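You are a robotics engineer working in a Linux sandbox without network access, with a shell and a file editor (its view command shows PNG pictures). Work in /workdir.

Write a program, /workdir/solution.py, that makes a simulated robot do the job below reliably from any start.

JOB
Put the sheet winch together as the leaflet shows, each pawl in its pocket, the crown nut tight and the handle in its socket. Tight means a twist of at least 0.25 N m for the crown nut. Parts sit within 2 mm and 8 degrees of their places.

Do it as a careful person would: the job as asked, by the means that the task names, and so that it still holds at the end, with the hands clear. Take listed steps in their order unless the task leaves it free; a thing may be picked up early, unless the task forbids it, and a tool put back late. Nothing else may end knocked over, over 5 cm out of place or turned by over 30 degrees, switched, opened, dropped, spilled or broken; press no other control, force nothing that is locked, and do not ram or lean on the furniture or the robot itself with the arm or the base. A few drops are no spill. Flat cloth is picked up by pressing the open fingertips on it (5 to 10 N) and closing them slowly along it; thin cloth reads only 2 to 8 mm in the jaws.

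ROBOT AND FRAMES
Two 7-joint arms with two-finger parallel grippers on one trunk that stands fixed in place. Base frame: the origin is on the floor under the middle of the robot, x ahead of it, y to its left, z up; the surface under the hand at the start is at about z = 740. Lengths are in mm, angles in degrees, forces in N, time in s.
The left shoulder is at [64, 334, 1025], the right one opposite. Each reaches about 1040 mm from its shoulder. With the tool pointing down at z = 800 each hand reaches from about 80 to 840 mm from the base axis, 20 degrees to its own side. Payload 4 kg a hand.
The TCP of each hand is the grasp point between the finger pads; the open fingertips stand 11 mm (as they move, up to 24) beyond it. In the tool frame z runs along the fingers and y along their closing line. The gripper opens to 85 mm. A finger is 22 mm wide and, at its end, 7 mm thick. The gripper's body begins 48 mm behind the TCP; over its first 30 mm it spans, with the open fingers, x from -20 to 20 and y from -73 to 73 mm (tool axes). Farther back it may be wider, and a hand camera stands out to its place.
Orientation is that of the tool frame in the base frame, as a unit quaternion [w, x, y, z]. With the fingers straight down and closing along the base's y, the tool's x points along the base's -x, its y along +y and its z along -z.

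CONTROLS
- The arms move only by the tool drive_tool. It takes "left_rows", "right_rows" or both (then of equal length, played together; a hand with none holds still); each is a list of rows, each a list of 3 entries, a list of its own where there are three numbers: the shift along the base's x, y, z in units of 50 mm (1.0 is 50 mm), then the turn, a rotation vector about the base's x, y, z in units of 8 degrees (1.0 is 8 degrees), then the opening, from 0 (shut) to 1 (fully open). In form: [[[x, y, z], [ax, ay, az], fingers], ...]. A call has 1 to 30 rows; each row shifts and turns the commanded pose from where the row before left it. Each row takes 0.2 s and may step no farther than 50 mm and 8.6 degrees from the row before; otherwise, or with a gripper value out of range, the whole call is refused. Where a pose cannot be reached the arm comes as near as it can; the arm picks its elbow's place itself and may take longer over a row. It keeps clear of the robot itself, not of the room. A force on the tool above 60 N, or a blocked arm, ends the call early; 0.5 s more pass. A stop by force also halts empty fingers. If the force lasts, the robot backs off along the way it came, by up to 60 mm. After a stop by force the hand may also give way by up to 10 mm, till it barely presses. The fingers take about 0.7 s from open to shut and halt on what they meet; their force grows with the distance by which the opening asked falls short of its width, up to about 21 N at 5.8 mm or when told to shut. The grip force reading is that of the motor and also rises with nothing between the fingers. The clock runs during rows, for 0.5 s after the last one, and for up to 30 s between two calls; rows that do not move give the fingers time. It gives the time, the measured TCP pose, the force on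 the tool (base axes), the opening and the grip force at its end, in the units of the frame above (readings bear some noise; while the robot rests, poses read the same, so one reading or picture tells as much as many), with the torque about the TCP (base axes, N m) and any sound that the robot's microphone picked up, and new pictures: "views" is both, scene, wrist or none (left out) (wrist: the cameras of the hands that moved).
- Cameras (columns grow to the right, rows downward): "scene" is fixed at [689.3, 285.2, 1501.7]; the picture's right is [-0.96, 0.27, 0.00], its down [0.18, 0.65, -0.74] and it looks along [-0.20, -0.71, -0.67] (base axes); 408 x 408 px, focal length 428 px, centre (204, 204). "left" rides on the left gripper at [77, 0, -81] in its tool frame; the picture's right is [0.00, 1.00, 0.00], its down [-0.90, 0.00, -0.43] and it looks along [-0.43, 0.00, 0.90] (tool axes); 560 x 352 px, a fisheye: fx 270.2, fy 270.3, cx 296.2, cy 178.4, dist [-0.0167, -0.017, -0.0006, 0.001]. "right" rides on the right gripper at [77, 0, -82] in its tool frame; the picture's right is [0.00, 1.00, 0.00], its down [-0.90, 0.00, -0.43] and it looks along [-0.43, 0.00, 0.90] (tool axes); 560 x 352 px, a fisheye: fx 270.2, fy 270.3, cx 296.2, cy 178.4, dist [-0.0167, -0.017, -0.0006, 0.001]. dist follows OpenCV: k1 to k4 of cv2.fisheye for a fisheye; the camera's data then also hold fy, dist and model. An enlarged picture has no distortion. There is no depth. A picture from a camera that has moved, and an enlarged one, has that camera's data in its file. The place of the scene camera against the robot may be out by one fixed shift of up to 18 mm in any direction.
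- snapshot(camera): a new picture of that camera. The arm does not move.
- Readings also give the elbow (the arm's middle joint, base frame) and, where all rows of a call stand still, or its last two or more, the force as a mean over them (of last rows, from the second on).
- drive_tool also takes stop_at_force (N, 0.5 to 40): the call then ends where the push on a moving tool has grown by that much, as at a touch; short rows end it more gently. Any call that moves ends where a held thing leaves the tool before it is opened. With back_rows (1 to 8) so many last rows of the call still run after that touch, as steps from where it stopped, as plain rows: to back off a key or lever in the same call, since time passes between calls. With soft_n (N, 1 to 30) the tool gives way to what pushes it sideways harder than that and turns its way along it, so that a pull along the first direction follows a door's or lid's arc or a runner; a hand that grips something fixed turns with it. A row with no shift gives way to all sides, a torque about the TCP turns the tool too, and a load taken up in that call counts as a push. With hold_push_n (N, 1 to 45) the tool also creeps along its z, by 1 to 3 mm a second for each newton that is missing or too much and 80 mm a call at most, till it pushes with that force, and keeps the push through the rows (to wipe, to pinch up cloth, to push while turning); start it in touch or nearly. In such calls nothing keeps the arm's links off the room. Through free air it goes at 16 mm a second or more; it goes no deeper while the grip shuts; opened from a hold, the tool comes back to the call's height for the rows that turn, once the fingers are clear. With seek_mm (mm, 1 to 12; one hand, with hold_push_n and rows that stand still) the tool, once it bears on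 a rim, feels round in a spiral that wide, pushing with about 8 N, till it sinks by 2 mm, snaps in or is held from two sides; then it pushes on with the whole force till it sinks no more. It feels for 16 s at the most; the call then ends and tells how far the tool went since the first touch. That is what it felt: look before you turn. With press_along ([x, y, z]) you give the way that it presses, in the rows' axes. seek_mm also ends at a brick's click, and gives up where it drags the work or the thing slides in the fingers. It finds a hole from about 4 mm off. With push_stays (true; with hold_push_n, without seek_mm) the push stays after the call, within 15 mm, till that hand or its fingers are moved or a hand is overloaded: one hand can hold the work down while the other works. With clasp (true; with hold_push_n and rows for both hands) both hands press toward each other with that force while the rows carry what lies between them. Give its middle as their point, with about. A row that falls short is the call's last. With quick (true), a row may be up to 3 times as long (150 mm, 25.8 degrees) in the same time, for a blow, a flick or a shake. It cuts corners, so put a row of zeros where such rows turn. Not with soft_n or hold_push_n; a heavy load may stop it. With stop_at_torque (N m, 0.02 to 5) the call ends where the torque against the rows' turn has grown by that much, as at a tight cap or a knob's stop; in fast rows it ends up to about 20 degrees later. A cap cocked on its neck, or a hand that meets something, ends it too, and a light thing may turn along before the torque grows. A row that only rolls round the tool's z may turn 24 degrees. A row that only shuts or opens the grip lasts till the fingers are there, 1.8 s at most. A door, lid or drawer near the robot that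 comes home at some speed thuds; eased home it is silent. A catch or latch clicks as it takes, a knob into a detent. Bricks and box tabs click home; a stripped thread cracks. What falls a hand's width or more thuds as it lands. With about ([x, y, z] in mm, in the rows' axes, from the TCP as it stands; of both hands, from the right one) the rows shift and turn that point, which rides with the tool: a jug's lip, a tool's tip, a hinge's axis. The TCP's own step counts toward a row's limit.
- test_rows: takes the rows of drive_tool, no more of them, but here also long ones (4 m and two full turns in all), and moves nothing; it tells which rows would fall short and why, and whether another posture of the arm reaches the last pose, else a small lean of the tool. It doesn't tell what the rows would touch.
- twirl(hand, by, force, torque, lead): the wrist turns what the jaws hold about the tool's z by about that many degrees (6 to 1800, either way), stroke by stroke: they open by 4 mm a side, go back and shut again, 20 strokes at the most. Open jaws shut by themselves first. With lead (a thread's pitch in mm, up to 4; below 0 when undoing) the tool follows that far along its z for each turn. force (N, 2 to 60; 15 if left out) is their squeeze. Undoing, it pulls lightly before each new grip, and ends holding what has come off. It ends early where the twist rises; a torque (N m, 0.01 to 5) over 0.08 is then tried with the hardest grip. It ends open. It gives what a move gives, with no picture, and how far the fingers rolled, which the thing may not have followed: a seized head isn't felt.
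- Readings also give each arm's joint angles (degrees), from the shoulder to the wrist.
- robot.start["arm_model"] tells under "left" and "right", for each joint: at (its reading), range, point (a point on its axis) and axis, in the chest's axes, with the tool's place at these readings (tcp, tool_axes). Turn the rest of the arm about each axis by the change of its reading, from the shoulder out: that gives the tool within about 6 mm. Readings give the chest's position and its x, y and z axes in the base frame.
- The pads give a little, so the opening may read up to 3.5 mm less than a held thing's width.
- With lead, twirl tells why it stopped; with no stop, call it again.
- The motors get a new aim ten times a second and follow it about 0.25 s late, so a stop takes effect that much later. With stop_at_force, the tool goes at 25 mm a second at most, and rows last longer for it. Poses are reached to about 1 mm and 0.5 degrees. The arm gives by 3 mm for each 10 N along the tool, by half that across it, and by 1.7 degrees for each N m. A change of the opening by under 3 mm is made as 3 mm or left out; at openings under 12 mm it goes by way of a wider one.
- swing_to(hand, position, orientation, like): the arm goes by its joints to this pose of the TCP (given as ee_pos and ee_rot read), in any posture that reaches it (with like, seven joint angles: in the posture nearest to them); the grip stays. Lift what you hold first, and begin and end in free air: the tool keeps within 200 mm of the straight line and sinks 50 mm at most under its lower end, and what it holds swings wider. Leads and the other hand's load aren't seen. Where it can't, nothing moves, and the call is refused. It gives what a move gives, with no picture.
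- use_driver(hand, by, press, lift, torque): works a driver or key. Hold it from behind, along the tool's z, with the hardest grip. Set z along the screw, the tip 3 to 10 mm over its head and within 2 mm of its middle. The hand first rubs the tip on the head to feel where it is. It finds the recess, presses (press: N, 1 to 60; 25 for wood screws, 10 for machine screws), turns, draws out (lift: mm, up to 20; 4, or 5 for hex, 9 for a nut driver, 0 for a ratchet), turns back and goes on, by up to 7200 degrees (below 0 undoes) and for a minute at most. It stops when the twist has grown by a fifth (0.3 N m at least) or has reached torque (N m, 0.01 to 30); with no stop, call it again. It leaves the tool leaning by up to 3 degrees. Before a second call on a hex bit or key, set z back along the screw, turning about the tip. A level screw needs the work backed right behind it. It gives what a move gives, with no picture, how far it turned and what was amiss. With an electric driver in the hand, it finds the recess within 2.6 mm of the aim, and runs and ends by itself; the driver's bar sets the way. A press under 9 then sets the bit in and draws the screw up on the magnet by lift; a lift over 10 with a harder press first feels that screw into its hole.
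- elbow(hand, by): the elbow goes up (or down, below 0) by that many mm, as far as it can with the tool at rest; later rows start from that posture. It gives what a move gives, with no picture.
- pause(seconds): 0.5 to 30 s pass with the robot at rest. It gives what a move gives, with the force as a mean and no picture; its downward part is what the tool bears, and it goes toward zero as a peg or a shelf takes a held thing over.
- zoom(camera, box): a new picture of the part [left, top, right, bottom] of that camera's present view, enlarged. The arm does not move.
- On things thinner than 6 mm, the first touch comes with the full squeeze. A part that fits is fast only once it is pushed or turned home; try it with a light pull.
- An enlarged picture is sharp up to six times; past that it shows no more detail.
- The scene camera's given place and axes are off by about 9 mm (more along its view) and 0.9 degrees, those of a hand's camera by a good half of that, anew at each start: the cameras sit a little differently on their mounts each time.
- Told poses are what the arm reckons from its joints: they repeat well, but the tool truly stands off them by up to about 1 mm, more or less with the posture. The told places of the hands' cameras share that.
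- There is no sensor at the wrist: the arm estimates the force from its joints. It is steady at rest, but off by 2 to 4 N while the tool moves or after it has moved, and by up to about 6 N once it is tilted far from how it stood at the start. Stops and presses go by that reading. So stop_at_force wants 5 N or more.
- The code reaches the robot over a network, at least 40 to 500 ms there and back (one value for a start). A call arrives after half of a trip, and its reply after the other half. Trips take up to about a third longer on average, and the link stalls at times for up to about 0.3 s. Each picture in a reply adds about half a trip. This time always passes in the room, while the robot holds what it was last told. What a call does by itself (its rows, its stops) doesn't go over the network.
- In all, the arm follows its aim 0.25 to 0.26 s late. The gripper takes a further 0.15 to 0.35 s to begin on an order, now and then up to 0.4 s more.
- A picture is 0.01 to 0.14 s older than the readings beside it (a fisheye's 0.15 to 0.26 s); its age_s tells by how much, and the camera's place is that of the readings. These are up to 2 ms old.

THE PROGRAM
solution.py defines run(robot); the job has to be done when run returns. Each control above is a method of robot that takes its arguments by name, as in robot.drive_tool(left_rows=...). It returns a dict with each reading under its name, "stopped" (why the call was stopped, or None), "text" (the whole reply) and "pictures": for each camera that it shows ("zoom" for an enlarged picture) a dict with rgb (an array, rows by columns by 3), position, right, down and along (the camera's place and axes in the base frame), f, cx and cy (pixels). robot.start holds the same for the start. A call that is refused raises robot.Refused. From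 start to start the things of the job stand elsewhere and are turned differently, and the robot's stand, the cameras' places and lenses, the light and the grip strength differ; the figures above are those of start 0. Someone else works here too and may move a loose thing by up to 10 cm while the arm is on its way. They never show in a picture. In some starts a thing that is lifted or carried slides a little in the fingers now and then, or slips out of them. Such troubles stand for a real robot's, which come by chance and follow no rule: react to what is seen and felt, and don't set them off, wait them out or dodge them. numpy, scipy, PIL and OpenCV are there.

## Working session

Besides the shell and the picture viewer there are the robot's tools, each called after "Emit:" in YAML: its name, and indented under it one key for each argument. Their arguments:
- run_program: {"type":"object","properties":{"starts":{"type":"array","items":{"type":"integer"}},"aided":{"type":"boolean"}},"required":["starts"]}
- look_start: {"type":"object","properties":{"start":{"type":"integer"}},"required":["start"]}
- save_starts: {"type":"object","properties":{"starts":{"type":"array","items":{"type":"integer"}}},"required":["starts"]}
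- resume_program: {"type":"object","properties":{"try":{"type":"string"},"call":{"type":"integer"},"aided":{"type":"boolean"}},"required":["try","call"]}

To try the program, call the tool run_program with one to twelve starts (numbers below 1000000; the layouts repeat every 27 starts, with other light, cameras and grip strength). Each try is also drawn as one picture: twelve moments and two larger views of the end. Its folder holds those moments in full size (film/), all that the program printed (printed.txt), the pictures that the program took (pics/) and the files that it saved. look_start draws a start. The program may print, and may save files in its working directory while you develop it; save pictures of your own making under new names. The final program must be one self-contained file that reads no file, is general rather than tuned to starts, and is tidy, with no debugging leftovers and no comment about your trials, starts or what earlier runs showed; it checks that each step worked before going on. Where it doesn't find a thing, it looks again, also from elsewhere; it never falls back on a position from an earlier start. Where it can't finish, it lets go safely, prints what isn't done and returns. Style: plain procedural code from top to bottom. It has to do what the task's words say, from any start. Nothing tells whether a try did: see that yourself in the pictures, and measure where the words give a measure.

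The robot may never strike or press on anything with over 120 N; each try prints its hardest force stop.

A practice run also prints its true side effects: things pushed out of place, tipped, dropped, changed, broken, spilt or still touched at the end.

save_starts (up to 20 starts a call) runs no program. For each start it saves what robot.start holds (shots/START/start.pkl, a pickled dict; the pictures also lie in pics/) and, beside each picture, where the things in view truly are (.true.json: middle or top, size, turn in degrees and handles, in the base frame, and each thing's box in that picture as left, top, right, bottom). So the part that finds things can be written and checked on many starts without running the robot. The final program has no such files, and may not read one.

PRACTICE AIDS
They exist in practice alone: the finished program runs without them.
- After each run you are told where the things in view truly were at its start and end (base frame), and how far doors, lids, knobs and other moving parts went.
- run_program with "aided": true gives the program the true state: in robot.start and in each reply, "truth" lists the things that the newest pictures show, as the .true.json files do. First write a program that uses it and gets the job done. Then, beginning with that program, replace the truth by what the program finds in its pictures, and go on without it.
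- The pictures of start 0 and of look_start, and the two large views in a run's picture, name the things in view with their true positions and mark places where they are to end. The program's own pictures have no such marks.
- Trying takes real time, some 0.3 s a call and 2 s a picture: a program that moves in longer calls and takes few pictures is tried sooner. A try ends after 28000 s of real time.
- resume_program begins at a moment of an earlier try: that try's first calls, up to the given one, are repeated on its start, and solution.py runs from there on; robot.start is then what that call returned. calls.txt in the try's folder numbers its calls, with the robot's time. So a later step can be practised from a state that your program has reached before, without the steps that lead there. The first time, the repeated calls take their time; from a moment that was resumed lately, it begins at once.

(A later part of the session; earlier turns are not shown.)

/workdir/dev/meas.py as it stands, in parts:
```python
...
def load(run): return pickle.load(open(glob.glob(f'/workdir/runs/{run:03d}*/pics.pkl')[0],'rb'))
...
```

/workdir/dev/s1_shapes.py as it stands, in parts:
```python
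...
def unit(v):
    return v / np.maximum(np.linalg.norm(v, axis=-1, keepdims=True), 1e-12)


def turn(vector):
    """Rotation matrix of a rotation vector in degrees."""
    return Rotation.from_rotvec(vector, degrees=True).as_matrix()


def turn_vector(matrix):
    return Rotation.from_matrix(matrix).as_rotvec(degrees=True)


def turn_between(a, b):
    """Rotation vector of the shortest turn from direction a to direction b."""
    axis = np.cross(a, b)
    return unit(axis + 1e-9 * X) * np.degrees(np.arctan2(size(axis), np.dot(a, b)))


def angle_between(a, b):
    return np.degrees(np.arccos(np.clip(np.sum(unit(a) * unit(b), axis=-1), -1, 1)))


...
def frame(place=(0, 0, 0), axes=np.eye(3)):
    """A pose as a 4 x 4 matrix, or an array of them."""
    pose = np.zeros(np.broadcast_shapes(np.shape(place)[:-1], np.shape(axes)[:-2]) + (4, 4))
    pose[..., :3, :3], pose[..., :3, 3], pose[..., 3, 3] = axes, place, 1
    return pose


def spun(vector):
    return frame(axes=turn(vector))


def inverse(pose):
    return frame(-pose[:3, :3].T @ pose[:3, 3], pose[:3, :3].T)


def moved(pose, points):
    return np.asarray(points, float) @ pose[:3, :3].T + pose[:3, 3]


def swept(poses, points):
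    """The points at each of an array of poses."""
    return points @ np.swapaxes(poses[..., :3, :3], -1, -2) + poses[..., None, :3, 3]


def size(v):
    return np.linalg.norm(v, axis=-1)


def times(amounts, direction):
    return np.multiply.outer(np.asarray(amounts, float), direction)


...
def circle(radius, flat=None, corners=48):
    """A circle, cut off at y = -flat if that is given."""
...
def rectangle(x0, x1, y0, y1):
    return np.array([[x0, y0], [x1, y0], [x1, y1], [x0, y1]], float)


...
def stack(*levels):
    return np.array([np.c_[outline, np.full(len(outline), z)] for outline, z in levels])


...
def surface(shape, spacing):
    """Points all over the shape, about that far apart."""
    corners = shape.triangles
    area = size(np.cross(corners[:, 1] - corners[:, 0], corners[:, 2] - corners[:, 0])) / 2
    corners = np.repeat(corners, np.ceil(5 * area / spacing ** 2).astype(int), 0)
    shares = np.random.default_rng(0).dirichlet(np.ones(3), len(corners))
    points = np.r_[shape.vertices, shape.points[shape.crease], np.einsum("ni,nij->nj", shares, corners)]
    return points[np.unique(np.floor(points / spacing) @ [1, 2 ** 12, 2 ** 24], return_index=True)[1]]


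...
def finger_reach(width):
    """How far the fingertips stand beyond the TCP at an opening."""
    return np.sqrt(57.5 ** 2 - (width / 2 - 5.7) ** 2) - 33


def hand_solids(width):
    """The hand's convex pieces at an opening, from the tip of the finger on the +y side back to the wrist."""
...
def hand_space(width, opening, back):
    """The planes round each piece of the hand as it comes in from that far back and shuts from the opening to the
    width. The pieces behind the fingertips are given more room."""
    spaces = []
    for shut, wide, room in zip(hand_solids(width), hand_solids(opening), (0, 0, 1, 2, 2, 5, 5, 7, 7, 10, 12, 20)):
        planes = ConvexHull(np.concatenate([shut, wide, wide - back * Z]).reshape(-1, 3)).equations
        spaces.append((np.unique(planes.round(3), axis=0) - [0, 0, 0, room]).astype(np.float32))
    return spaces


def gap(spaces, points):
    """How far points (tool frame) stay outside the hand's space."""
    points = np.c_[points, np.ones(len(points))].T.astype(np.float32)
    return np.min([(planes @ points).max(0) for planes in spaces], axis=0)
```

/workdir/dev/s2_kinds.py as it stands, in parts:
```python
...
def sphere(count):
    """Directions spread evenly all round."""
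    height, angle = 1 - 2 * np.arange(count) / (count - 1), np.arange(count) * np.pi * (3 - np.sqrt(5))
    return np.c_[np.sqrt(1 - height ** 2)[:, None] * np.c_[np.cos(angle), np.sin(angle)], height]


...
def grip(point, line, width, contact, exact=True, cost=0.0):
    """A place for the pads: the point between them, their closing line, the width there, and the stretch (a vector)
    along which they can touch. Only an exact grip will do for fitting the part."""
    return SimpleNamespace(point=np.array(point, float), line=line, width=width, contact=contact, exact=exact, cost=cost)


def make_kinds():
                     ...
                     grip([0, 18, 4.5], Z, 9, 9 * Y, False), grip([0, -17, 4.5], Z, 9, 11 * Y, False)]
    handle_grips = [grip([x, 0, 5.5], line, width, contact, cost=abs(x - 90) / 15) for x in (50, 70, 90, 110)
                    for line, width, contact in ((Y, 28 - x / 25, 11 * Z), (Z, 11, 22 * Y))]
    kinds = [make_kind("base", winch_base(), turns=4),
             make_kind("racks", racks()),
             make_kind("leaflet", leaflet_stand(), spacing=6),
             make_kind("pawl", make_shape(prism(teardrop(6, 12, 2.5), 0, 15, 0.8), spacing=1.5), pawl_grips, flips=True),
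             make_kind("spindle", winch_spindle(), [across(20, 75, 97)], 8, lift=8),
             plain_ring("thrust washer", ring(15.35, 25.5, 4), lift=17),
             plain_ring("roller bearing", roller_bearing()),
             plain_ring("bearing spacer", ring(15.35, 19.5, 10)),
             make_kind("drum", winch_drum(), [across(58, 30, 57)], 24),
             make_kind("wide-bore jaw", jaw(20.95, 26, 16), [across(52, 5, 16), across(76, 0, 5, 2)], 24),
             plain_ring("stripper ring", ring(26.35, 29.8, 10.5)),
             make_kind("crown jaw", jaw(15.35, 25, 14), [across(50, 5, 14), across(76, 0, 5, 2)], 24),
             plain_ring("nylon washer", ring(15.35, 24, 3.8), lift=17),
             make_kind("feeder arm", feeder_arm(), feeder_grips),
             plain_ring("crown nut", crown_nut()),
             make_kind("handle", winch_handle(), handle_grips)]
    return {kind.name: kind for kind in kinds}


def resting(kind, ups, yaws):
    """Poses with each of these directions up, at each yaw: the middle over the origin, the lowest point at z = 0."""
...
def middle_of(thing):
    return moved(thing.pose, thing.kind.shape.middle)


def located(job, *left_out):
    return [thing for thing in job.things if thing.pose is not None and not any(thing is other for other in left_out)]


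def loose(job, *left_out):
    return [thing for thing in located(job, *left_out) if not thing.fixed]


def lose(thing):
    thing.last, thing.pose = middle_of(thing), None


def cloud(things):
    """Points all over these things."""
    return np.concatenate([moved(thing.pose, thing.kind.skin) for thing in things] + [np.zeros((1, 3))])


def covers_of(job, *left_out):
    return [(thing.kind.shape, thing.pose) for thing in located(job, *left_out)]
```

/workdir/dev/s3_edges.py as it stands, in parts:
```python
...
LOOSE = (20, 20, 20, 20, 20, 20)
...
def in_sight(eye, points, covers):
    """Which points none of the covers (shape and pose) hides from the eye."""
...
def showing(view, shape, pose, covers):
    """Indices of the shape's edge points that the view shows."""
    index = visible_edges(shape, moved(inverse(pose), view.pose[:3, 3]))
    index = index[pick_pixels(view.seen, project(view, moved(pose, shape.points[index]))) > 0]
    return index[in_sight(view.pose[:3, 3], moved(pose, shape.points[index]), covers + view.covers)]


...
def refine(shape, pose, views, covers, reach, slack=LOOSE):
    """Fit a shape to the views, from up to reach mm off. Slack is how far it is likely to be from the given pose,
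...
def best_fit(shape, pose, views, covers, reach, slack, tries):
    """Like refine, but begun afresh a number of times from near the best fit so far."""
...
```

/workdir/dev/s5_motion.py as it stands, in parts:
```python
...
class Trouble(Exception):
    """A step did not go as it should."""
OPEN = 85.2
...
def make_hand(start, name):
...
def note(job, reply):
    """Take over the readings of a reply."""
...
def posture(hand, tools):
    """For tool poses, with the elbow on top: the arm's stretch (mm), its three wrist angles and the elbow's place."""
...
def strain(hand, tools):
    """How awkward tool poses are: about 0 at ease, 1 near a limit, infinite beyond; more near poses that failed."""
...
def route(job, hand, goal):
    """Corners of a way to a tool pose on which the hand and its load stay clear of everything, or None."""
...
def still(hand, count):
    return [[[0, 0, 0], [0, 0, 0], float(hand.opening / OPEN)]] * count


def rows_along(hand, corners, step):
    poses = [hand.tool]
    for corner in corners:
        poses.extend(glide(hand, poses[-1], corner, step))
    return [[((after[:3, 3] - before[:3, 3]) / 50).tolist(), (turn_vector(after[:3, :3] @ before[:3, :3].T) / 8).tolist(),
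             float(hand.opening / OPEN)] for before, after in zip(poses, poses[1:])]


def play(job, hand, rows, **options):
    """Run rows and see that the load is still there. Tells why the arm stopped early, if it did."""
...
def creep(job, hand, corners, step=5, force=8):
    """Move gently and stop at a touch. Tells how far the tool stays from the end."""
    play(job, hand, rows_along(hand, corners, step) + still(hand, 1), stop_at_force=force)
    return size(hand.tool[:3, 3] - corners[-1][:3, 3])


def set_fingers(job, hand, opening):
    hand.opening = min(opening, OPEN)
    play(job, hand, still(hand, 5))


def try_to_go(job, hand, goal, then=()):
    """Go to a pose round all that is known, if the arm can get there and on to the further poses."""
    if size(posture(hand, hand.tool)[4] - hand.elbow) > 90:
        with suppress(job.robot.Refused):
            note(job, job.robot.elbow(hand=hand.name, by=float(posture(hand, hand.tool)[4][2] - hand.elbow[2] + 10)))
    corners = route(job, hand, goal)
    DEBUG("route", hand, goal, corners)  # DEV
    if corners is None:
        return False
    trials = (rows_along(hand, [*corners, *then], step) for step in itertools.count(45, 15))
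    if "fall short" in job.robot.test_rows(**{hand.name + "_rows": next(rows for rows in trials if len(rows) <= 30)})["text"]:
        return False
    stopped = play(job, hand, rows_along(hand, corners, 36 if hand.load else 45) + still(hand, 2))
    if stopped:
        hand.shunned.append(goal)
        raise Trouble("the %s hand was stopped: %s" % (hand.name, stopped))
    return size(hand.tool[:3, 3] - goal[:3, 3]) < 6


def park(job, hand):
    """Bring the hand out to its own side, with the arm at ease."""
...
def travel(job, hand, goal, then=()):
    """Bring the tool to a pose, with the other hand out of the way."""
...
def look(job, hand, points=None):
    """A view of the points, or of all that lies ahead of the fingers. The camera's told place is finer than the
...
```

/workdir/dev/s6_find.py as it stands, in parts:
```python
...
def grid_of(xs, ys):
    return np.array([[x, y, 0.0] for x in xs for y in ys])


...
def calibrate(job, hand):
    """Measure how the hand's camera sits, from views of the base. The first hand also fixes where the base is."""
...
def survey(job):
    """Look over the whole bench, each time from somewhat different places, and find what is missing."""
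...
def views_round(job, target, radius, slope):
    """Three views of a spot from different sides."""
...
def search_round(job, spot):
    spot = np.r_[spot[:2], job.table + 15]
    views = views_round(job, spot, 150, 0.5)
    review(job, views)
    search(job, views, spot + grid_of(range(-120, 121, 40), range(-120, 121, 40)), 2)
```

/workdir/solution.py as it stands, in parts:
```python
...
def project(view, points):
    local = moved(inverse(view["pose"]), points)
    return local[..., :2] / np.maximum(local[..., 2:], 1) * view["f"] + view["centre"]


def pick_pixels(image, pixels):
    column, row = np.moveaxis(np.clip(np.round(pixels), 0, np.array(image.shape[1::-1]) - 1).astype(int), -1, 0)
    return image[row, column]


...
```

```bash
cd /workdir; python - <<'E'
s=open('dev/s1_shapes.py').read()
s=s.replace('''    width. The pieces behind the fingertips are given more room."""
    spaces = []
    for shut, wide, room in zip(hand_solids(width), hand_solids(opening), (0, 0, 1, 2, 2, 5, 5, 7, 7, 10, 12, 20)):
''','''    width, and last, for narrow things, round the camera's line of sight. Pieces farther back are given more room."""
    spaces, sight = [], [stack((rectangle(73, 81, -4, 4), -81), (rectangle(8, 16, -4, 4), 5))] * (width < 30)
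    rooms = (0, 0, 1, 2, 2, 5, 5, 7, 7, 10, 12, 20, 0)
    for shut, wide, room in zip(hand_solids(width) + sight, hand_solids(opening) + sight, rooms):
''')
open('dev/s1_shapes.py','w').write(s)
s=open('dev/s2_kinds.py').read()
s=s.replace("    return SimpleNamespace(point=np.array(point, float), line=line, width=width, contact=contact, exact=exact, cost=cost)","    return SimpleNamespace(point=np.array(point, float), line=line, width=float(width), contact=contact, exact=exact,\n                           cost=cost, grasps=None)")
open('dev/s2_kinds.py','w').write(s)
s=open('dev/s5_motion.py').read()
s=s.replace('''    stopped = play(job, hand, rows_along(hand, corners, 36 if hand.load else 45) + still(hand, 2))
''','''    rows = rows_along(hand, corners, 36 if hand.load else 45) + still(hand, 2)
    for row in [] if hand.load or len(corners) < 2 else rows[:len(rows_along(hand, corners[:1], 45))]:
        row[2] = float(np.clip(hand.width / OPEN, 0, 1))
    stopped = play(job, hand, rows)
''')
open('dev/s5_motion.py','w').write(s)
E
cat > dev/s7_plan.py <<'E'


# ---------------------------------------------------------------- choosing how to hold a thing

BACK = frame(-65 * Z)


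def opening_for(width):
    return min(width + 10, OPEN)


def grasps(kind, grip):
    """The tool poses (in the kind's frame) that take a grip well enough without touching the part elsewhere, and
    what each costs."""
    if grip.grasps is None:
        leans = [*range(-180, 180, 15), -7.5, 7.5, -22.5, 22.5]
        side, lean, depth, aside = np.array(list(itertools.product(
            (1, -1), leans, (-2, 0, 1.5, 3, 4.5, 7, 10, 14), (0, -4, 4, -7, 7)))).T
        y = times(side, grip.line)
        z = turn(lean[:, None] * y) @ -unit(grip.contact)
        x = np.cross(y, z)
        tools = frame(grip.point + (depth - finger_reach(grip.width))[:, None] * z + aside[:, None] * x, np.stack([x, y, z], -1))
        stretch = times(np.linspace(-0.5, 0.5, 21), grip.contact)
        inside = np.minimum(11 - abs(x @ stretch.T - aside[:, None]), depth[:, None] - z @ stretch.T)
        touch = np.clip(inside / 3, 0, 1).mean(1) * size(grip.contact)
        space, skin = hand_space(grip.width + 5, grip.width + 10, 65)[:12], surface(kind.shape, 3)
        good = [k for k in np.flatnonzero(touch > min(3.2, 0.6 * size(grip.contact)))
                if gap(space, moved(inverse(tools[k]), skin)).min() > 1.4]
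        cost = grip.cost + 14 / touch + abs(aside) / 25 + x @ grip.point / 100
        grip.grasps = tools[good], cost[good]
    return grip.grasps


def rise_to_clear(job, thing, pose):
    """How far a thing has to rise from a pose to be above all that stands within its outline."""
    hull, points = moved(pose, thing.kind.hull), cloud(located(job, thing))
    sides = ConvexHull(hull[:, :2]).equations
    within = (points[:, :2] @ sides[:, :2].T + sides[:, 2]).max(1) < 3
    return max(points[within, 2].max(initial=0) - hull[:, 2].min(), 8) + 12


def crowding(room):
    return np.where(room > 1.2, 3 * np.exp(-np.maximum(room, 0) / 2.5), np.inf)


def stop_options(job, hand, width, poses, extras, rises, holds):
    """One end of a carry: the tool at each pose of the thing (rows) with each hold (columns), and the cost so far."""
    tools = poses[:, None] @ holds
    corners = np.concatenate([solid.reshape(-1, 3) for w in (width, opening_for(width)) for solid in hand_solids(w)])
    corners = np.r_[corners, corners * [1, -1, 1]]
    corners = corners[ConvexHull(corners).vertices].astype(np.float32)
    lowest = (tools[..., 2, :3].astype(np.float32) @ corners.T + np.minimum(corners[:, 2], 0) / 15).min(-1)
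    cost = (np.reshape(extras, (-1, 1)) + crowding(tools[..., 2, 3] + lowest - job.table) / 2
            + (angle_between(tools[..., :3, 2], -Z) / 55) ** 2)
    alive = np.isfinite(cost)
    raised = frame(times(np.broadcast_to(np.reshape(rises, (-1, 1)), cost.shape)[alive], Z)) @ tools[alive]
    cost[alive] += np.max([strain(hand, stop) for stop in (tools[alive], tools[alive] @ BACK, raised)], axis=0)
    return SimpleNamespace(tools=tools, plain=cost, cost=cost.copy())


def cheapest(width, costs, ends, points, bound):
    """The best hold and its row at each end, if it costs less than the bound. The room round the hand is measured
    only for the best so far; the nearest point found there is then held against all the other options."""
    space = hand_space(width, opening_for(width), 65)
    while True:
        total = costs + sum(end.cost.min(0) for end in ends)
        if total.min(initial=np.inf) >= bound:
            return None
        column = total.argmin()
        rows = [end.cost[:, column].argmin() for end in ends]
        for end, row in zip(ends, rows):
            local = moved(inverse(end.tools[row, column]), points)
            near = np.flatnonzero((abs(local[:, 0]) < 125) & (abs(local[:, 1]) < 100) & (local[:, 2] < 40))
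            rooms = np.array([gap([piece], local[near]) for piece in space])
            if rooms.min(initial=99) < 10:
                piece, nearest = np.unravel_index(rooms.argmin(), rooms.shape)
                alive = np.isfinite(end.cost) & (total < bound)
                tools = end.tools[alive]
                room = gap([space[piece]], np.einsum("ni,nij->nj", points[near[nearest]] - tools[:, :3, 3], tools[:, :3, :3]))
                end.cost[alive] = np.maximum(end.cost[alive], end.plain[alive] + crowding(room))
        cost = costs[column] + sum(end.cost[row, column] for end, row in zip(ends, rows))
        if cost < min(total[column] + 0.25, bound):
            return cost, column, rows


def plan_carry(job, thing, places):
    """The hand and the grasp (in the thing's frame) to carry a thing to one of the places, or None."""
    best, kind, points = None, thing.kind, cloud(located(job, thing))
    twins, rise = thing.pose @ kind.twins, rise_to_clear(job, thing, thing.pose)
    twins = twins[twins[:, 2, 2] > twins[:, 2, 2].max() - 1]
    for grip, hand in itertools.product([grip for grip in kind.grips if grip.exact or not places.exact], job.hands):
        holds, costs = grasps(kind, grip)
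        usable = np.flatnonzero(np.isfinite(stop_options(job, hand, grip.width, twins, 0, rise, holds).cost).any(0))
        usable = usable[np.argsort(costs[usable] + job.chance.uniform(0, 4, len(usable)))[:200000 // len(places.poses)]]
        ends = [stop_options(job, hand, grip.width, *end, holds[usable])
                for end in ((twins, 0, rise), (places.poses, places.extras, places.rises))]
        change = 2 * (not hand.calibrated) + size(hand.tool[:3, 3] - job.base.pose[:3, 3]) / 2000
        found = cheapest(grip.width, costs[usable] + change, ends, points, best.cost if best else np.inf)
        if found:
            cost, column, rows = found
            best = SimpleNamespace(cost=cost, hand=hand, width=grip.width, place=rows[1],
                                   grasp=inverse(thing.pose) @ ends[0].tools[rows[0], column])
    DEBUG("plan", job, thing, places, best)  # DEV
    return best


def plan_put(job, hand, places, favourite):
    """Which of the places suits the load as it now sits in the fingers."""
    extras = places.extras + 2.0 * (np.arange(len(places.poses)) != favourite)
    end = stop_options(job, hand, hand.grip_width, places.poses, extras, places.rises, inverse(hand.hold)[None])
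    found = cheapest(hand.grip_width, np.zeros(1), [end], cloud(located(job)), np.inf)
    return found[2][0] if found else None


def seat_places(job, thing, seat):
    """A part's seat in all its guises; a ring on the post may also be let go above its seat, to slide down."""
    height = seat[2, 3] - job.table
    lifts = np.arange(0, max(112 - height, 1), 8) if len(thing.kind.twins) >= 24 else np.zeros(1)
    twins = thing.kind.twins[thing.kind.twins[:, 2, 2] > 0] if thing.kind.round else thing.kind.twins
    if thing.kind.round and (thing.kind.twins[:, 2, 2] < 0).any() and thing.pose[2, 2] < 0:
        thing.pose = thing.pose @ thing.kind.twins[-1]
    poses = (frame(times(lifts, Z))[:, None] @ seat @ twins).reshape(-1, 4, 4)
    lifts = np.repeat(lifts, len(twins))
    return SimpleNamespace(poses=poses, extras=lifts / 18, rises=rise_to_clear(job, thing, seat) - lifts, exact=True)


def free_places(job, thing):
    """Poses on free spots of the bench: better upright, or so near it that the thing settles upright when let go."""
    kind, bench = thing.kind, job.base.pose
    off = np.array([angle_between(kind.twins[:, :3, :3] @ up, Z).min() for up in kind.rests])
    upright = kind.rests[off.argmin()]
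    tilts = [tilt * null_space([upright]) @ axis for tilt in (20, 40, 55) for axis in circle(1, corners=1 if kind.round else 8)]
    groups = [resting(kind, [up + 0.05 * X * (kind.round and abs(up[2]) > 0.999) * 0], range(0, 360, 30))
              for up in [*kind.rests, *(turn(tilts) @ upright)]]
    groups = [group if len(group) > 1 else spun(times(range(0, 360, 30), Z)) @ group for group in groups]
    attitudes, extras = np.concatenate(groups), np.repeat(np.r_[off / 9, off.min() / 9 + size(tilts) / 7], 12)
    free = np.zeros((241, 101), np.uint8)
    free[14:-14, 2:-8] = 1
    taken = np.round((moved(inverse(bench), cloud(located(job)))[:, :2] + [200, 600]) / 5).astype(int)
    free[np.clip(taken[:, 1], 0, 240), np.clip(taken[:, 0], 0, 100)] = 0
    distance = 5 * cv2.distanceTransform(free, cv2.DIST_L2, 5)
    spots = grid_of(range(-130, 260, 25), range(-450, 451, 25))
    outline = swept(attitudes, surface(kind.shape, 16))[..., :2]
    room = np.array([pick_pixels(distance, (outline + spot[:2] + [200, 600]) / 5).min(1) for spot in spots])
    far = np.max([size(moved(bench, spots) - hand.shoulder) for hand in job.hands], axis=0)
    cost = np.where(room > 9, 6 * np.exp(-room / 25), 99) + (far / 150 + job.chance.uniform(0, 0.7, len(spots)))[:, None]
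    chosen = np.array([(cost + 99 * (side * spots[:, 1:2] < 0)).argmin(0) for side in (1, -1)])
    extras = (extras + np.take_along_axis(cost, chosen, 0)).ravel()
    poses = (bench @ frame(spots[chosen]) @ attitudes).reshape(-1, 4, 4)[extras < 99]
    return SimpleNamespace(poses=poses, extras=extras[extras < 99], rises=np.full(len(poses), 30.0), exact=False)
E
python - <<'E'
s=open('/workdir/dev/s7_plan.py').read()
s=s.replace("[up + 0.05 * X * (kind.round and abs(up[2]) > 0.999) * 0], range(0, 360, 30))\n              for up","[up], range(0, 360, 30)) for up")
s=s.replace('''    twins = thing.kind.twins[thing.kind.twins[:, 2, 2] > 0] if thing.kind.round else thing.kind.twins
    if thing.kind.round and (thing.kind.twins[:, 2, 2] < 0).any() and thing.pose[2, 2] < 0:
        thing.pose = thing.pose @ thing.kind.twins[-1]
''','''    twins = thing.kind.twins[thing.kind.twins[:, 2, 2] > 0]
''')
s=s.replace('''place=rows[1],
                                   grasp=inverse(thing.pose) @ ends[0].tools[rows[0], column])''','''pose=twins[rows[0]], place=rows[1],
                                   grasp=holds[usable[column]])''').replace('"""The hand and the grasp (in the thing\'s frame) to carry a thing to one of the places, or None."""','"""The hand and the grasp (on one of the thing\'s twin poses) to carry it to one of the places, or None."""')
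open('/workdir/dev/s7_plan.py','w').write(s)
s=open('/workdir/dev/s1_shapes.py').read()
s=s.replace("points = np.c_[points, np.ones(len(points))].T.astype(np.float32)","points = np.array([points[:, 0], abs(points[:, 1]), points[:, 2], np.ones(len(points))], np.float32)")
open('/workdir/dev/s1_shapes.py','w').write(s)
E
cat > dev/s8_work.py <<'E'


# ---------------------------------------------------------------- picking and putting

def around(thing, pose, margin):
    return (moved(pose, thing.kind.hull)[:, None] + margin * sphere(12)).reshape(-1, 3)


def back_off(job, hand, opening):
    set_fingers(job, hand, opening)
    play(job, hand, rows_along(hand, [hand.tool @ BACK], 15) + still(hand, 2))


def pick_up(job, thing, plan):
    """Look at the thing from close by, grip it and lift it clear."""
    hand, kind = plan.hand, thing.kind
    calibrate(job, hand)
    hand.opening, tool = opening_for(plan.width), plan.pose @ plan.grasp
    travel(job, hand, tool @ BACK, [tool])
    view = look(job, hand, around(thing, plan.pose, 12))
    pose, score = best_fit(kind.shape, plan.pose, [view], covers_of(job, thing), 3, (5, 5, 0.3, 0.6, 0.6, 5), 3)
    DEBUG("view", "pick", view, kind, pose, score, plan.pose)  # DEV
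    rise = rise_to_clear(job, thing, pose)
    lose(thing)
    hand.shunned.append(tool)
    if score < FOUND:
        raise Trouble("the %s is not where it was" % kind.name)
    tool = pose @ plan.grasp
    if creep(job, hand, [tool @ frame(-45 * Z), tool], force=10) < 3:
        set_fingers(job, hand, 0)
    DEBUG("grip", hand.width, plan.width, hand.tool[:3, 3] - tool[:3, 3])  # DEV
    if not -4 < hand.width - plan.width < 2:
        back_off(job, hand, opening_for(plan.width))
        raise Trouble("the %s was not gripped" % kind.name)
    hand.shunned.pop()
    hand.load, hand.hold, hand.grip_width = thing, inverse(hand.tool) @ pose, plan.width
    if creep(job, hand, [frame(rise * Z) @ hand.tool], force=18) > 5:
        creep(job, hand, [tool])
        hand.load = None
        hand.shunned.append(tool)
        back_off(job, hand, opening_for(plan.width))
        raise Trouble("the %s does not come up" % kind.name)


def align(job, view, covers, point):
    """Move the view so that the base shows where it is known to be. Gives the shift that this makes at a point."""
    pose, score = refine(job.base.kind.shape, job.base.pose, [view], covers, 1.5, (1, 1, 1, 0.1, 0.1, 0.1))
    correction = job.base.pose @ inverse(pose)
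    shift = moved(correction, point) - point
    DEBUG("align", shift, score)  # DEV
    if score < FOUND or size(shift) > 4:
        return np.zeros(3)
    view.pose = correction @ view.pose
    return shift


def measure_hold(job, hand, goal):
    """See how the load sits in the fingers and, if the base is near, where the hand truly is."""
    thing, pose = hand.load, hand.tool @ hand.hold
    at_base = size((goal - job.base.pose)[:2, 3]) < 60
    plinth = moved(job.base.pose, grid_of((-70, 70), (-70, 70)) + 20 * Z)
    view = look(job, hand, np.r_[around(thing, pose, 10), plinth[:4 * at_base]])
    fit, score = best_fit(thing.kind.shape, pose, [view], covers_of(job), 3, (1.5, 1.5, 1.5, 2, 2, 2), 4)
    if score < FOUND + 0.1:
        fit, score = max((fit, score), best_fit(thing.kind.shape, pose, [view], covers_of(job), 6, LOOSE, 25),
                         key=lambda result: result[1])
    DEBUG("view", "held", view, thing.kind, fit, score, pose)  # DEV
    if score < FOUND:
        return False
    hand.hold = inverse(hand.tool) @ fit
    if at_base:
        shift = align(job, view, covers_of(job, job.base) + [(thing.kind.shape, fit)], goal[:3, 3])
        hand.offset, hand.tool = hand.offset + shift, frame(shift) @ hand.tool
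    return True


def hold_over(job, hand, places, place):
    """Bring the load over one of the places and check its hold there. Gives the tool poses over it and at it."""
    for looks in range(4):
        tool = places.poses[place] @ inverse(hand.hold)
        if looks and (size(tool[:3, 3] - aim[:3, 3]) > 5 or size(turn_vector(tool[:3, :3] @ aim[:3, :3].T)) > 5):
            place = plan_put(job, hand, places, place)
            if place is None:
                break
            tool = places.poses[place] @ inverse(hand.hold)
        elif looks:
            return frame(places.rises[place] * Z) @ tool, tool
        aim = tool
        travel(job, hand, frame(places.rises[place] * Z) @ tool, [tool])
        if not measure_hold(job, hand, places.poses[place]) and places.exact:
            break
    raise Trouble("the %s sits badly in the fingers" % hand.load.kind.name)


def release(job, hand):
    thing, hand.load = hand.load, None
    thing.pose = hand.tool @ hand.hold
    back_off(job, hand, opening_for(hand.grip_width))


def put_down(job, hand, places, place):
    thing = hand.load
    creep(job, hand, hold_over(job, hand, places, place), step=4, force=6)
    release(job, hand)
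    search_round(job, middle_of(thing))


def move_aside(job, thing):
    """Lay a thing on a free spot, as upright as can be. Tells whether there is a way to do so."""
    places = free_places(job, thing)
    plan = plan_carry(job, thing, places) if len(places.poses) else None
    if plan:
        job.disturbed.append(middle_of(thing))
        pick_up(job, thing, plan)
        put_down(job, plan.hand, places, plan.place)
    return bool(plan)


def insert(job, hand, places, place):
    """Lower the load into its place, feeling for the way in where it catches, and let it go."""
    for _ in range(3):
        over, tool = hold_over(job, hand, places, place)
        creep(job, hand, [over, tool], step=4, force=7)
        for _ in range(2):
            DEBUG("lowered", hand.tool[:3, 3] - tool[:3, 3])  # DEV
            if hand.tool[2, 3] - tool[2, 3] > 2.5:
                play(job, hand, still(hand, 3), hold_push_n=8, seek_mm=3, press_along=[0, 0, -1])
                creep(job, hand, [frame((tool[2, 3] - hand.tool[2, 3]) * Z) @ hand.tool], step=4, force=9)
        if hand.tool[2, 3] - tool[2, 3] <= 2.5:
            return release(job, hand)
        creep(job, hand, [frame((over[2, 3] - hand.tool[2, 3]) * Z) @ hand.tool], force=20)
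    raise Trouble("the %s does not go in" % hand.load.kind.name)


def sits(job, thing, seat, views):
    """Whether the views show the thing in its seat."""
    for view in views:
        align(job, view, covers_of(job, job.base, thing) + [(thing.kind.shape, seat)], seat[:3, 3])
    pose, score = best_fit(thing.kind.shape, seat, views, covers_of(job, thing), 1 + thing.kind.shape.radius / 20,
                           (0.5, 0.5, 1.5, 2, 2, 2), 4)
    DEBUG("view", "seat", views[0], thing.kind, pose, score, seat)  # DEV
    off = inverse(seat) @ pose
    askew = angle_between(off[:3, 2], Z) if thing.kind.round else size(turn_vector(off[:3, :3]))
    return score > FOUND and size(off[:2, 3]) < 2 and abs(off[2, 3]) < 3 and askew < 8


def check_seat(job, hand, thing, seat):
    """Look whether the thing sits; if in doubt, from other sides too. If it does not, find it on the post."""
    points = np.r_[around(thing, seat, 10), moved(job.base.pose, grid_of((-70, 70), (-70, 70)) + 20 * Z)]
    thing.pose, thing.fixed = seat, True
    if sits(job, thing, seat, [look(job, hand, points)]):
        return
    views = views_round(job, moved(job.base.pose, 80 * Z), 100 + thing.kind.shape.radius, 1.0)
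    if sits(job, thing, seat, views):
        return
    fits = [best_fit(thing.kind.shape, frame(lift * Z) @ seat, views, covers_of(job, thing), 4, LOOSE, 2)
            for lift in np.arange(0, job.table + 180 - seat[2, 3], 6)]
    (thing.pose, score), thing.fixed = max(fits, key=lambda fit: fit[1]), False
    if score < FOUND + 0.06:
        lose(thing)
    raise Trouble("the %s is not in its seat" % thing.kind.name)


# ---------------------------------------------------------------- the job

def on_top_of(job, thing):
    """The uppermost of the loose things that lie on this one, or None."""
    below, pile = thing, [thing]
    while True:
        points, eye = cloud([below])[:-1], middle_of(below) + 3000 * Z
        above = [other for other in loose(job, *pile) if in_sight(eye, points, [(other.kind.shape, other.pose)]).mean() < 0.98]
        if not above:
            return None if below is thing else below
        below = above[0]
        pile.append(below)


def find_parts(job, name):
    """The loose parts of a kind. Where things were lost or disturbed it looks again, then all over the bench, and
    at last under the things that could hide one."""
    def found():
        return [thing for thing in loose(job) if thing.kind.name == name]

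    for thing in job.things:
        if thing.pose is None and thing.last is not None:
            spot, thing.last = thing.last, None
            search_round(job, spot)
    while job.disturbed:
        search_round(job, job.disturbed.pop())
    if not found():
        survey(job)
    for thing in sorted(loose(job), key=lambda thing: -thing.kind.shape.radius)[:4]:
        if not found() and thing.pose is not None and move_aside(job, on_top_of(job, thing) or thing):
            search_round(job, job.disturbed.pop())
    if not found():
        raise Trouble("no %s was found" % name)
    return found()


def fit_part(job, name, seat):
    """Bring a part to its seat. If none can go there as it lies, make that possible first."""
    for _ in range(5):
        things = sorted(find_parts(job, name), key=lambda thing: size(middle_of(thing) - seat[:3, 3]))
        for thing in things:
            places = seat_places(job, thing, seat)
            plan = None if on_top_of(job, thing) else plan_carry(job, thing, places)
            if plan:
                pick_up(job, thing, plan)
                insert(job, plan.hand, places, plan.place)
                return check_seat(job, plan.hand, thing, seat)
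        tree = cKDTree(cloud(things[:1])[:-1])
        near = [other for other in loose(job, things[0]) if tree.query(cloud([other]))[0].min() < 50]
        if not any(move_aside(job, on_top_of(job, thing) or thing) for thing in things[:1] + near):
            break
    raise Trouble("there is no way to take hold of the %s" % name)


def clear_base(job):
    """Take away whatever lies on the base, where it would be in the way."""
    for thing in sorted(loose(job), key=lambda thing: -middle_of(thing)[2]):
        if thing.pose is not None and size(cloud([thing])[:, :2] - job.base.pose[:2, 3]).min() < 62:
            move_aside(job, on_top_of(job, thing) or thing)


def tighten_nut(job, seat):
    """Run the nut down its thread until the twist rises, and see that it is down."""
    nut = next(thing for thing in job.things if thing.kind.name == "crown nut")
    if nut.pose is None or size((nut.pose - seat)[:2, 3]) > 3:
        fit_part(job, "crown nut", seat @ frame(THREAD * Z))
    tools = frame(np.r_[seat[:2, 3], middle_of(nut)[2] - 2.5 + finger_reach(44)], turn(times(range(0, 360, 10), Z)) @ turn(180 * X))
    costs = np.array([strain(hand, tools) + strain(hand, tools @ frame(-40 * Z)) for hand in job.hands])
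    side, turned = np.unravel_index(costs.argmin(), costs.shape)
    hand, tool = job.hands[side], tools[turned]
    calibrate(job, hand)
    hand.opening = opening_for(44)
    travel(job, hand, tool @ frame(-40 * Z), [tool])
    if creep(job, hand, [tool]) > 3:
        back_off(job, hand, hand.opening)
        raise Trouble("the fingers do not get round the crown nut")
    for _ in range(4):
        reply = note(job, job.robot.twirl(hand=hand.name, by=720, force=20, torque=NUT_TORQUE, lead=PITCH))
        DEBUG("twirl", reply["stopped"], hand.tool[:3, 3] - tool[:3, 3], reply["text"].split("right_elbow")[-1])  # DEV
        if reply["stopped"]:
            break
    back_off(job, hand, max(hand.width, hand.opening))
    check_seat(job, hand, nut, seat)
    if "rose to the torque" not in str(reply["stopped"]):
        raise Trouble("the crown nut is not tight")


def let_go(job):
    """Lay down whatever a hand still holds: on a free spot, or else gently on what lies below it."""
    for hand in job.hands:
        with suppress(Trouble, job.robot.Refused):
            places = hand.load and free_places(job, hand.load)
            place = plan_put(job, hand, places, None) if places and len(places.poses) else None
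            if place is not None:
                put_down(job, hand, places, place)
        with suppress(Trouble, job.robot.Refused):
            if hand.load:
                creep(job, hand, [frame((job.table - hand.tool[2, 3]) * Z) @ hand.tool], force=6)
                job.disturbed.append(hand.tool[:3, 3])
                release(job, hand)


def persist(job, step, *arguments):
    """Try a step until it has worked. Tells whether it has."""
    for attempt in range(10):
        try:
            if attempt % 3 == 2 and job.surveys:
                survey(job)
            step(job, *arguments)
            return True
        except (Trouble, job.robot.Refused) as trouble:
            print("Trying again:", trouble)
            let_go(job)
    return False


def park_hands(job):
    for hand in sorted(job.hands, key=lambda hand: -abs(hand.tool[1, 3])):
        park(job, hand)


NUT_TORQUE, PITCH, THREAD = 0.45, 1.5, 6

SEATS = [*[("pawl", spun(angle * Z) @ frame([33.5, 0, 28])) for angle in (45, -45, 135, -135)],
         *[(name, frame(height * Z)) for name, height in (
             ("spindle", 71), ("thrust washer", 41), ("roller bearing", 45), ("bearing spacer", 67), ("roller bearing", 77),
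             ("drum", 34), ("wide-bore jaw", 91), ("stripper ring", 96), ("crown jaw", 107), ("nylon washer", 121),
             ("feeder arm", 125.5), ("crown nut", 134.5 + THREAD))],
         ("handle", frame(168 * Z, turn(-90 * Z)))]


def assemble(job):
    """Go through the leaflet's steps. Tells what is not done."""
    if not (persist(job, park_hands) and persist(job, find_base) and persist(job, survey)):
        return ["fit the " + name for name, _ in SEATS]
    for number, (name, seat) in enumerate(SEATS):
        later = ["fit the " + name for name, _ in SEATS[number + 1:]]
        DEBUG("step", job, number, name)  # DEV
        persist(job, clear_base)
        if not persist(job, fit_part, name, job.base.pose @ seat):
            return ["fit the " + name] + later
        if name == "crown nut" and not persist(job, tighten_nut, job.base.pose @ seat @ frame(-THREAD * Z)):
            return ["tighten the crown nut"] + later
        for hand in job.hands:
            hand.shunned.clear()
    return []


def run(robot):
    kinds, fixtures = make_kinds(), ["base", "racks", "leaflet"]
    things = [SimpleNamespace(kind=kinds[name], pose=None, last=None, fixed=name in fixtures)
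              for name in fixtures + [name for name, _ in SEATS]]
    job = SimpleNamespace(robot=robot, hands=[make_hand(robot.start, name) for name in ("left", "right")], things=things,
                          base=things[0], racks=things[1], table=740.0, heading=0.0, surveys=0, disturbed=[],
                          chance=np.random.default_rng(0))
    note(job, robot.start)
    undone = assemble(job)
    persist(job, park_hands)
    print("Not done: " + ", ".join(undone) if undone else "The winch is together.")
E
cat > dev/debug.py <<'E'


import time as _time, pickle as _pickle, builtins as _builtins, traceback as _tb
np.set_printoptions(precision=1, suppress=True, linewidth=250)
_D = SimpleNamespace(log=None, t0=_time.time(), n=0, calls=0, t=0)
def _say(*a):
    if _D.log is None: _D.log = open('log.txt', 'w')
    _builtins.print('%4d c%d t%d' % (_time.time() - _D.t0, _D.calls, _D.t), *[round(float(x), 2) if isinstance(x, (float, np.floating)) else x for x in a], file=_D.log, flush=True)
def print(*a): _say('PRINT', *a); _builtins.print(*a)
def _diff(kind, pose, ref): return moved(pose, kind.shape.middle) - moved(ref, kind.shape.middle), turn_vector(pose[:3, :3] @ ref[:3, :3].T)
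def DEBUG(what, *a):
    if what == 'fit': return
    if what in ('found', 'review'): return _say(what, a[0].name, moved(a[1], a[0].shape.middle), 'up', a[1][2, :3], a[2], a[3])
    if what == 'route': return a[2] is None and _say('NO ROUTE', a[0].name, a[0].tool[:3, 3], a[1][:3, 3], a[1][:3, 2])
    if what == 'step':
        _pickle.dump({k: ([(t.kind.name, t.pose, t.last, t.fixed) for t in v] if k == 'things' else v) for k, v in vars(a[0]).items() if k not in ('robot', 'base', 'racks')}, open('job%02d.pkl' % a[1], 'wb'))
        return _say('STEP', *a[1:])
    if what == 'plan':
        job, thing, places, b = a
        if not b: return _say('NO PLAN', thing.kind.name, places.exact)
        p, q = b.pose @ b.grasp, places.poses[b.place] @ b.grasp
        return _say('plan' if places.exact else 'ASIDE', thing.kind.name, b.hand.name, 'cost', b.cost, 'w', b.width, 'lean %d %d' % (angle_between(p[:3, 2], -Z), angle_between(q[:3, 2], -Z)), 'hold', moved(inverse(b.grasp), thing.kind.shape.middle), 'at', p[:3, 3], 'to', places.poses[b.place][:3, 3], places.poses[b.place][2, :3])
    if what == 'view':
        tag, view, kind, pose, score = a[:5]; _D.n += 1; im = view.rgb[..., ::-1].copy()
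        if pose is not None:
            i = showing(view, kind.shape, pose, [])
            for u in project(view, moved(pose, kind.shape.points[i])): cv2.circle(im, tuple(int(x * 16) for x in u), 6, (255, 255, 0), -1, cv2.LINE_AA, 4)
        cv2.imwrite('v%03d_%s.jpg' % (_D.n, tag), im)
        return _say('v%03d' % _D.n, tag, kind.name, score, *(_diff(kind, pose, a[5]) if len(a) > 5 else [] if pose is None else [pose[:3, 3]]))
    _say(what, *a)
class _Robot:
    def __init__(s, r): s.r = r; s.start = r.start; s.Refused = r.Refused
    def __getattr__(s, name):
        def call(**k):
            try: r = getattr(s.r, name)(**k)
            except s.Refused as e: _say('REFUSED', name, e); raise
            _D.calls += 1; _D.t = r.get('t', _D.t)
            odd = [l for l in r.get('text', '').split('\n') if any(w in l for w in ('short', 'sound', 'heard', 'thud', 'click', 'crack', 'first touch'))]
            if r.get('stopped') or odd or name in ('swing_to', 'elbow'): _say('call', name, r.get('stopped'), *odd)
            return r
        return call
_run = run
def run(robot):
    try: _run(_Robot(robot))
    except Exception: _say('CRASH', _tb.format_exc()); raise
E
cat > dev/build.sh <<'E'
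cd /workdir
if [ "$1" = final ]; then cat dev/s[0-9]_*.py | grep -v '# DEV$' > solution.py; else cat dev/s[0-9]_*.py dev/debug.py > solution.py; fi
python -m py_compile solution.py; wc -l solution.py
E
sh dev/build.sh
cat > tmp/t6.py <<'E'
"offline: plan every step on a saved world"
exec(open('/workdir/dev/meas.py').read()); import os; os.chdir('/workdir/tmp'); exec(open('/workdir/dev/debug.py').read()); _D.log=sys.stdout
K=make_kinds()
for n in map(int,sys.argv[1:]):
    st=pickle.load(open(f'/workdir/shots/{n%27}/start.pkl','rb'))
    things=[SimpleNamespace(kind=K[k],pose=p,last=None,fixed=i<3) for i,(k,p) in enumerate(pickle.load(open(f'/workdir/tmp/world_{n}.pkl','rb')))]
    job=SimpleNamespace(hands=[make_hand(st,h) for h in('left','right')],things=things,base=things[0],table=740.,chance=np.random.default_rng(0)); note(job,st)
    for h in job.hands: h.calibrated=True
    def go(h,goal):
        c=route(job,h,goal); DEBUG('route',h,goal,c); at(h,goal)
    def at(h,goal): h.tool=goal; h.joints[6]=h.roll_sign*posture(h,goal)[3]
    def home(h): way=turn(np.sign(h.shoulder[1])*60*Z); return frame(h.shoulder+way@[400,0,75],way@turn(180*X))
    def do(t,P,b):
        h=b.hand; at(h,home(h)); h.width=h.opening=opening_for(b.width); go(h,b.pose@b.grasp@BACK); r=rise_to_clear(job,t,t.pose); t.pose=None
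        at(h,frame(r*Z)@b.pose@b.grasp); h.load=t; h.hold=inverse(b.grasp); h.opening=0; h.width=b.width; q=P.poses[b.place]@b.grasp
        go(h,frame(P.rises[b.place]*Z)@q); h.load=None; t.pose=P.poses[b.place]; h.width=h.opening=opening_for(b.width); at(h,q@BACK); go(h,home(h))
    for name,seat in SEATS:
        seat=job.base.pose@seat
        for it in range(3):
            t=next((t for t in loose(job) if t.kind.name==name),None)
            if t is None: break
            top=on_top_of(job,t); P=seat_places(job,t,seat); b=None if top else plan_carry(job,t,P)
            if b: do(t,P,b); t.pose=seat; t.fixed=True; break
            t=top or t; P=free_places(job,t); b=plan_carry(job,t,P)
            if not b: break
            do(t,P,b); up=t.kind.rests[angle_between(t.kind.rests,t.pose[2,:3]).argmin()]; R=t.pose[:3,:3]@turn(turn_between(up,t.pose[2,:3])); t.pose=frame(np.r_[t.pose[:2,3],740-(t.kind.hull@R[2]).min()],R)
E
export OMP_NUM_THREADS=1; python tmp/t6.py 32 2>&1 | cut -c1-200
```

```text
1630 solution.py
/workdir/dev/s7_plan.py:29: RuntimeWarning: divide by zero encountered in divide
  cost = grip.cost + 14 / touch + abs(aside) / 25 + x @ grip.point / 100
   0 c0 t0 NO PLAN pawl True
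   0 c0 t0 ASIDE pawl left cost 21.32 w 12.0 lean 43 44 hold [-0.1  0.  26.9] at [483.1 201.8 767.1] to [516.2  13.5 752. ] [ 0. -1.  0.]
   1 c0 t0 NO PLAN pawl True
   2 c0 t0 ASIDE pawl left cost 11.66 w 12.0 lean 44 45 hold [-3.1  0.  26.9] at [530.6  38.4 768.3] to [ 644.5 -205.   755. ] [ 0.  0. -1.]
   2 c0 t0 NO PLAN pawl True
   3 c0 t0 ASIDE pawl left cost 20.61 w 12.0 lean 45 44 hold [-3.1  0.  26.9] at [ 628.2 -205.   768.7] to [516.2  13.5 752. ] [ 0. -1.  0.]
   3 c0 t0 NO PLAN pawl True
   4 c0 t0 ASIDE pawl left cost 11.6 w 12.0 lean 44 45 hold [-3.1  0.  26.9] at [530.6  38.4 768.3] to [ 644.5 -230.   755. ] [ 0.  0. -1.]
   5 c0 t0 NO PLAN pawl True
   5 c0 t0 ASIDE pawl left cost 20.9 w 12.0 lean 45 44 hold [-3.1  0.  26.9] at [ 628.2 -230.   768.7] to [516.2  13.5 752. ] [ 0. -1.  0.]
   6 c0 t0 NO PLAN pawl True
   6 c0 t0 ASIDE pawl left cost 11.92 w 12.0 lean 44 45 hold [-0.1  0.  28.4] at [530.1  37.5 771.5] to [ 669.5 -205.   755. ] [ 0.  0. -1.]
   7 c0 t0 plan pawl right cost 6.0 w 23.0 lean 22 22 hold [ 7.   0.  26.2] at [ 670.  -208.6  774.4] to [626.3  -6.3 768. ] [0. 0. 1.]
   8 c0 t0 plan pawl left cost 6.32 w 23.0 lean 14 14 hold [ 0.   0.  26.2] at [561.  204.1 772.4] to [626.3 -53.7 768. ] [0. 0. 1.]
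   9 c0 t0 plan spindle right cost 2.34 w 20.0 lean 7 7 hold [-4.9  0.  57. ] at [ 767.1 -180.   853.6] to [650. -30. 811.] [0. 0. 1.]
  10 c0 t0 plan thrust washer left cost 8.26 w 51.0 lean 45 45 hold [ 7.   0.  16.5] at [754.2 336.9 775.2] to [650. -30. 789.] [0. 0. 1.]
  11 c0 t0 plan roller bearing left cost 4.23 w 41.0 lean 42 45 hold [ 7.   0.  21.1] at [504.7 243.9 771. ] to [650. -30. 785.] [0. 0. 1.]
  12 c0 t0 plan bearing spacer left cost 7.37 w 39.0 lean 7 7 hold [-7.   0.  19.8] at [658.5 141.3 765.5] to [650. -30. 847.] [0. 0. 1.]
  13 c0 t0 plan roller bearing left cost 4.05 w 41.0 lean 28 29 hold [-0.   0.  21.1] at [809.2  27.8 768.9] to [650. -30. 825.] [0. 0. 1.]
  15 c0 t0 plan drum left cost 2.53 w 58.0 lean 29 29 hold [ 3.5  0.  25.6] at [557.7 376.9 792.2] to [650. -30. 774.] [0. 0. 1.]
  16 c0 t0 plan wide-bore jaw right cost 3.43 w 52.0 lean 0 0 hold [ 0.   0.  18.8] at [479.6 100.  766.6] to [650. -30. 839.] [0. 0. 1.]
  16 c0 t0 plan stripper ring right cost 4.6 w 59.6 lean 0 0 hold [ 0.   0.  16.2] at [ 538.9 -309.6  761.7] to [650. -30. 844.] [0. 0. 1.]
  17 c0 t0 plan crown jaw right cost 3.47 w 50.0 lean 0 0 hold [ 0.   0.  20.7] at [ 597.7 -428.3  767.9] to [650. -30. 847.] [0. 0. 1.]
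  18 c0 t0 NO PLAN nylon washer True
  18 c0 t0 ASIDE nylon washer right cost 23.54 w 48.0 lean 44 46 hold [-7.  0. 17.] at [753.2 243.3 775.6] to [521.9  19.6 763.9] [-1.   0.2  0. ]
  19 c0 t0 NO PLAN nylon washer True
  19 c0 t0 ASIDE nylon washer right cost 15.01 w 48.0 lean 46 25 hold [-4.  0. 17.] at [505.8  24.7 773. ] to [545.6 220.  751.5] [-0.3  0.  -0.9]
  20 c0 t0 NO PLAN nylon washer True
  20 c0 t0 NO PLAN nylon washer False
  20 c0 t0 plan feeder arm right cost 5.13 w 46.0 lean 13 29 hold [-22.9   5.1  24.7] at [767.1 -57.  771.9] to [650.  -30.  865.5] [0. 0. 1.]
  21 c0 t0 plan crown nut right cost 3.73 w 44.6 lean 1 0 hold [ 0.   0.  19.1] at [ 490.7 -173.4  764.8] to [650.  -30.  880.5] [0. 0. 1.]
  23 c0 t0 plan handle right cost 4.94 w 11.0 lean 29 90 hold [17.3 26.5 12.3] at [ 541.7 -122.   772.1] to [650. -30. 908.] [0. 0. 1.]
```

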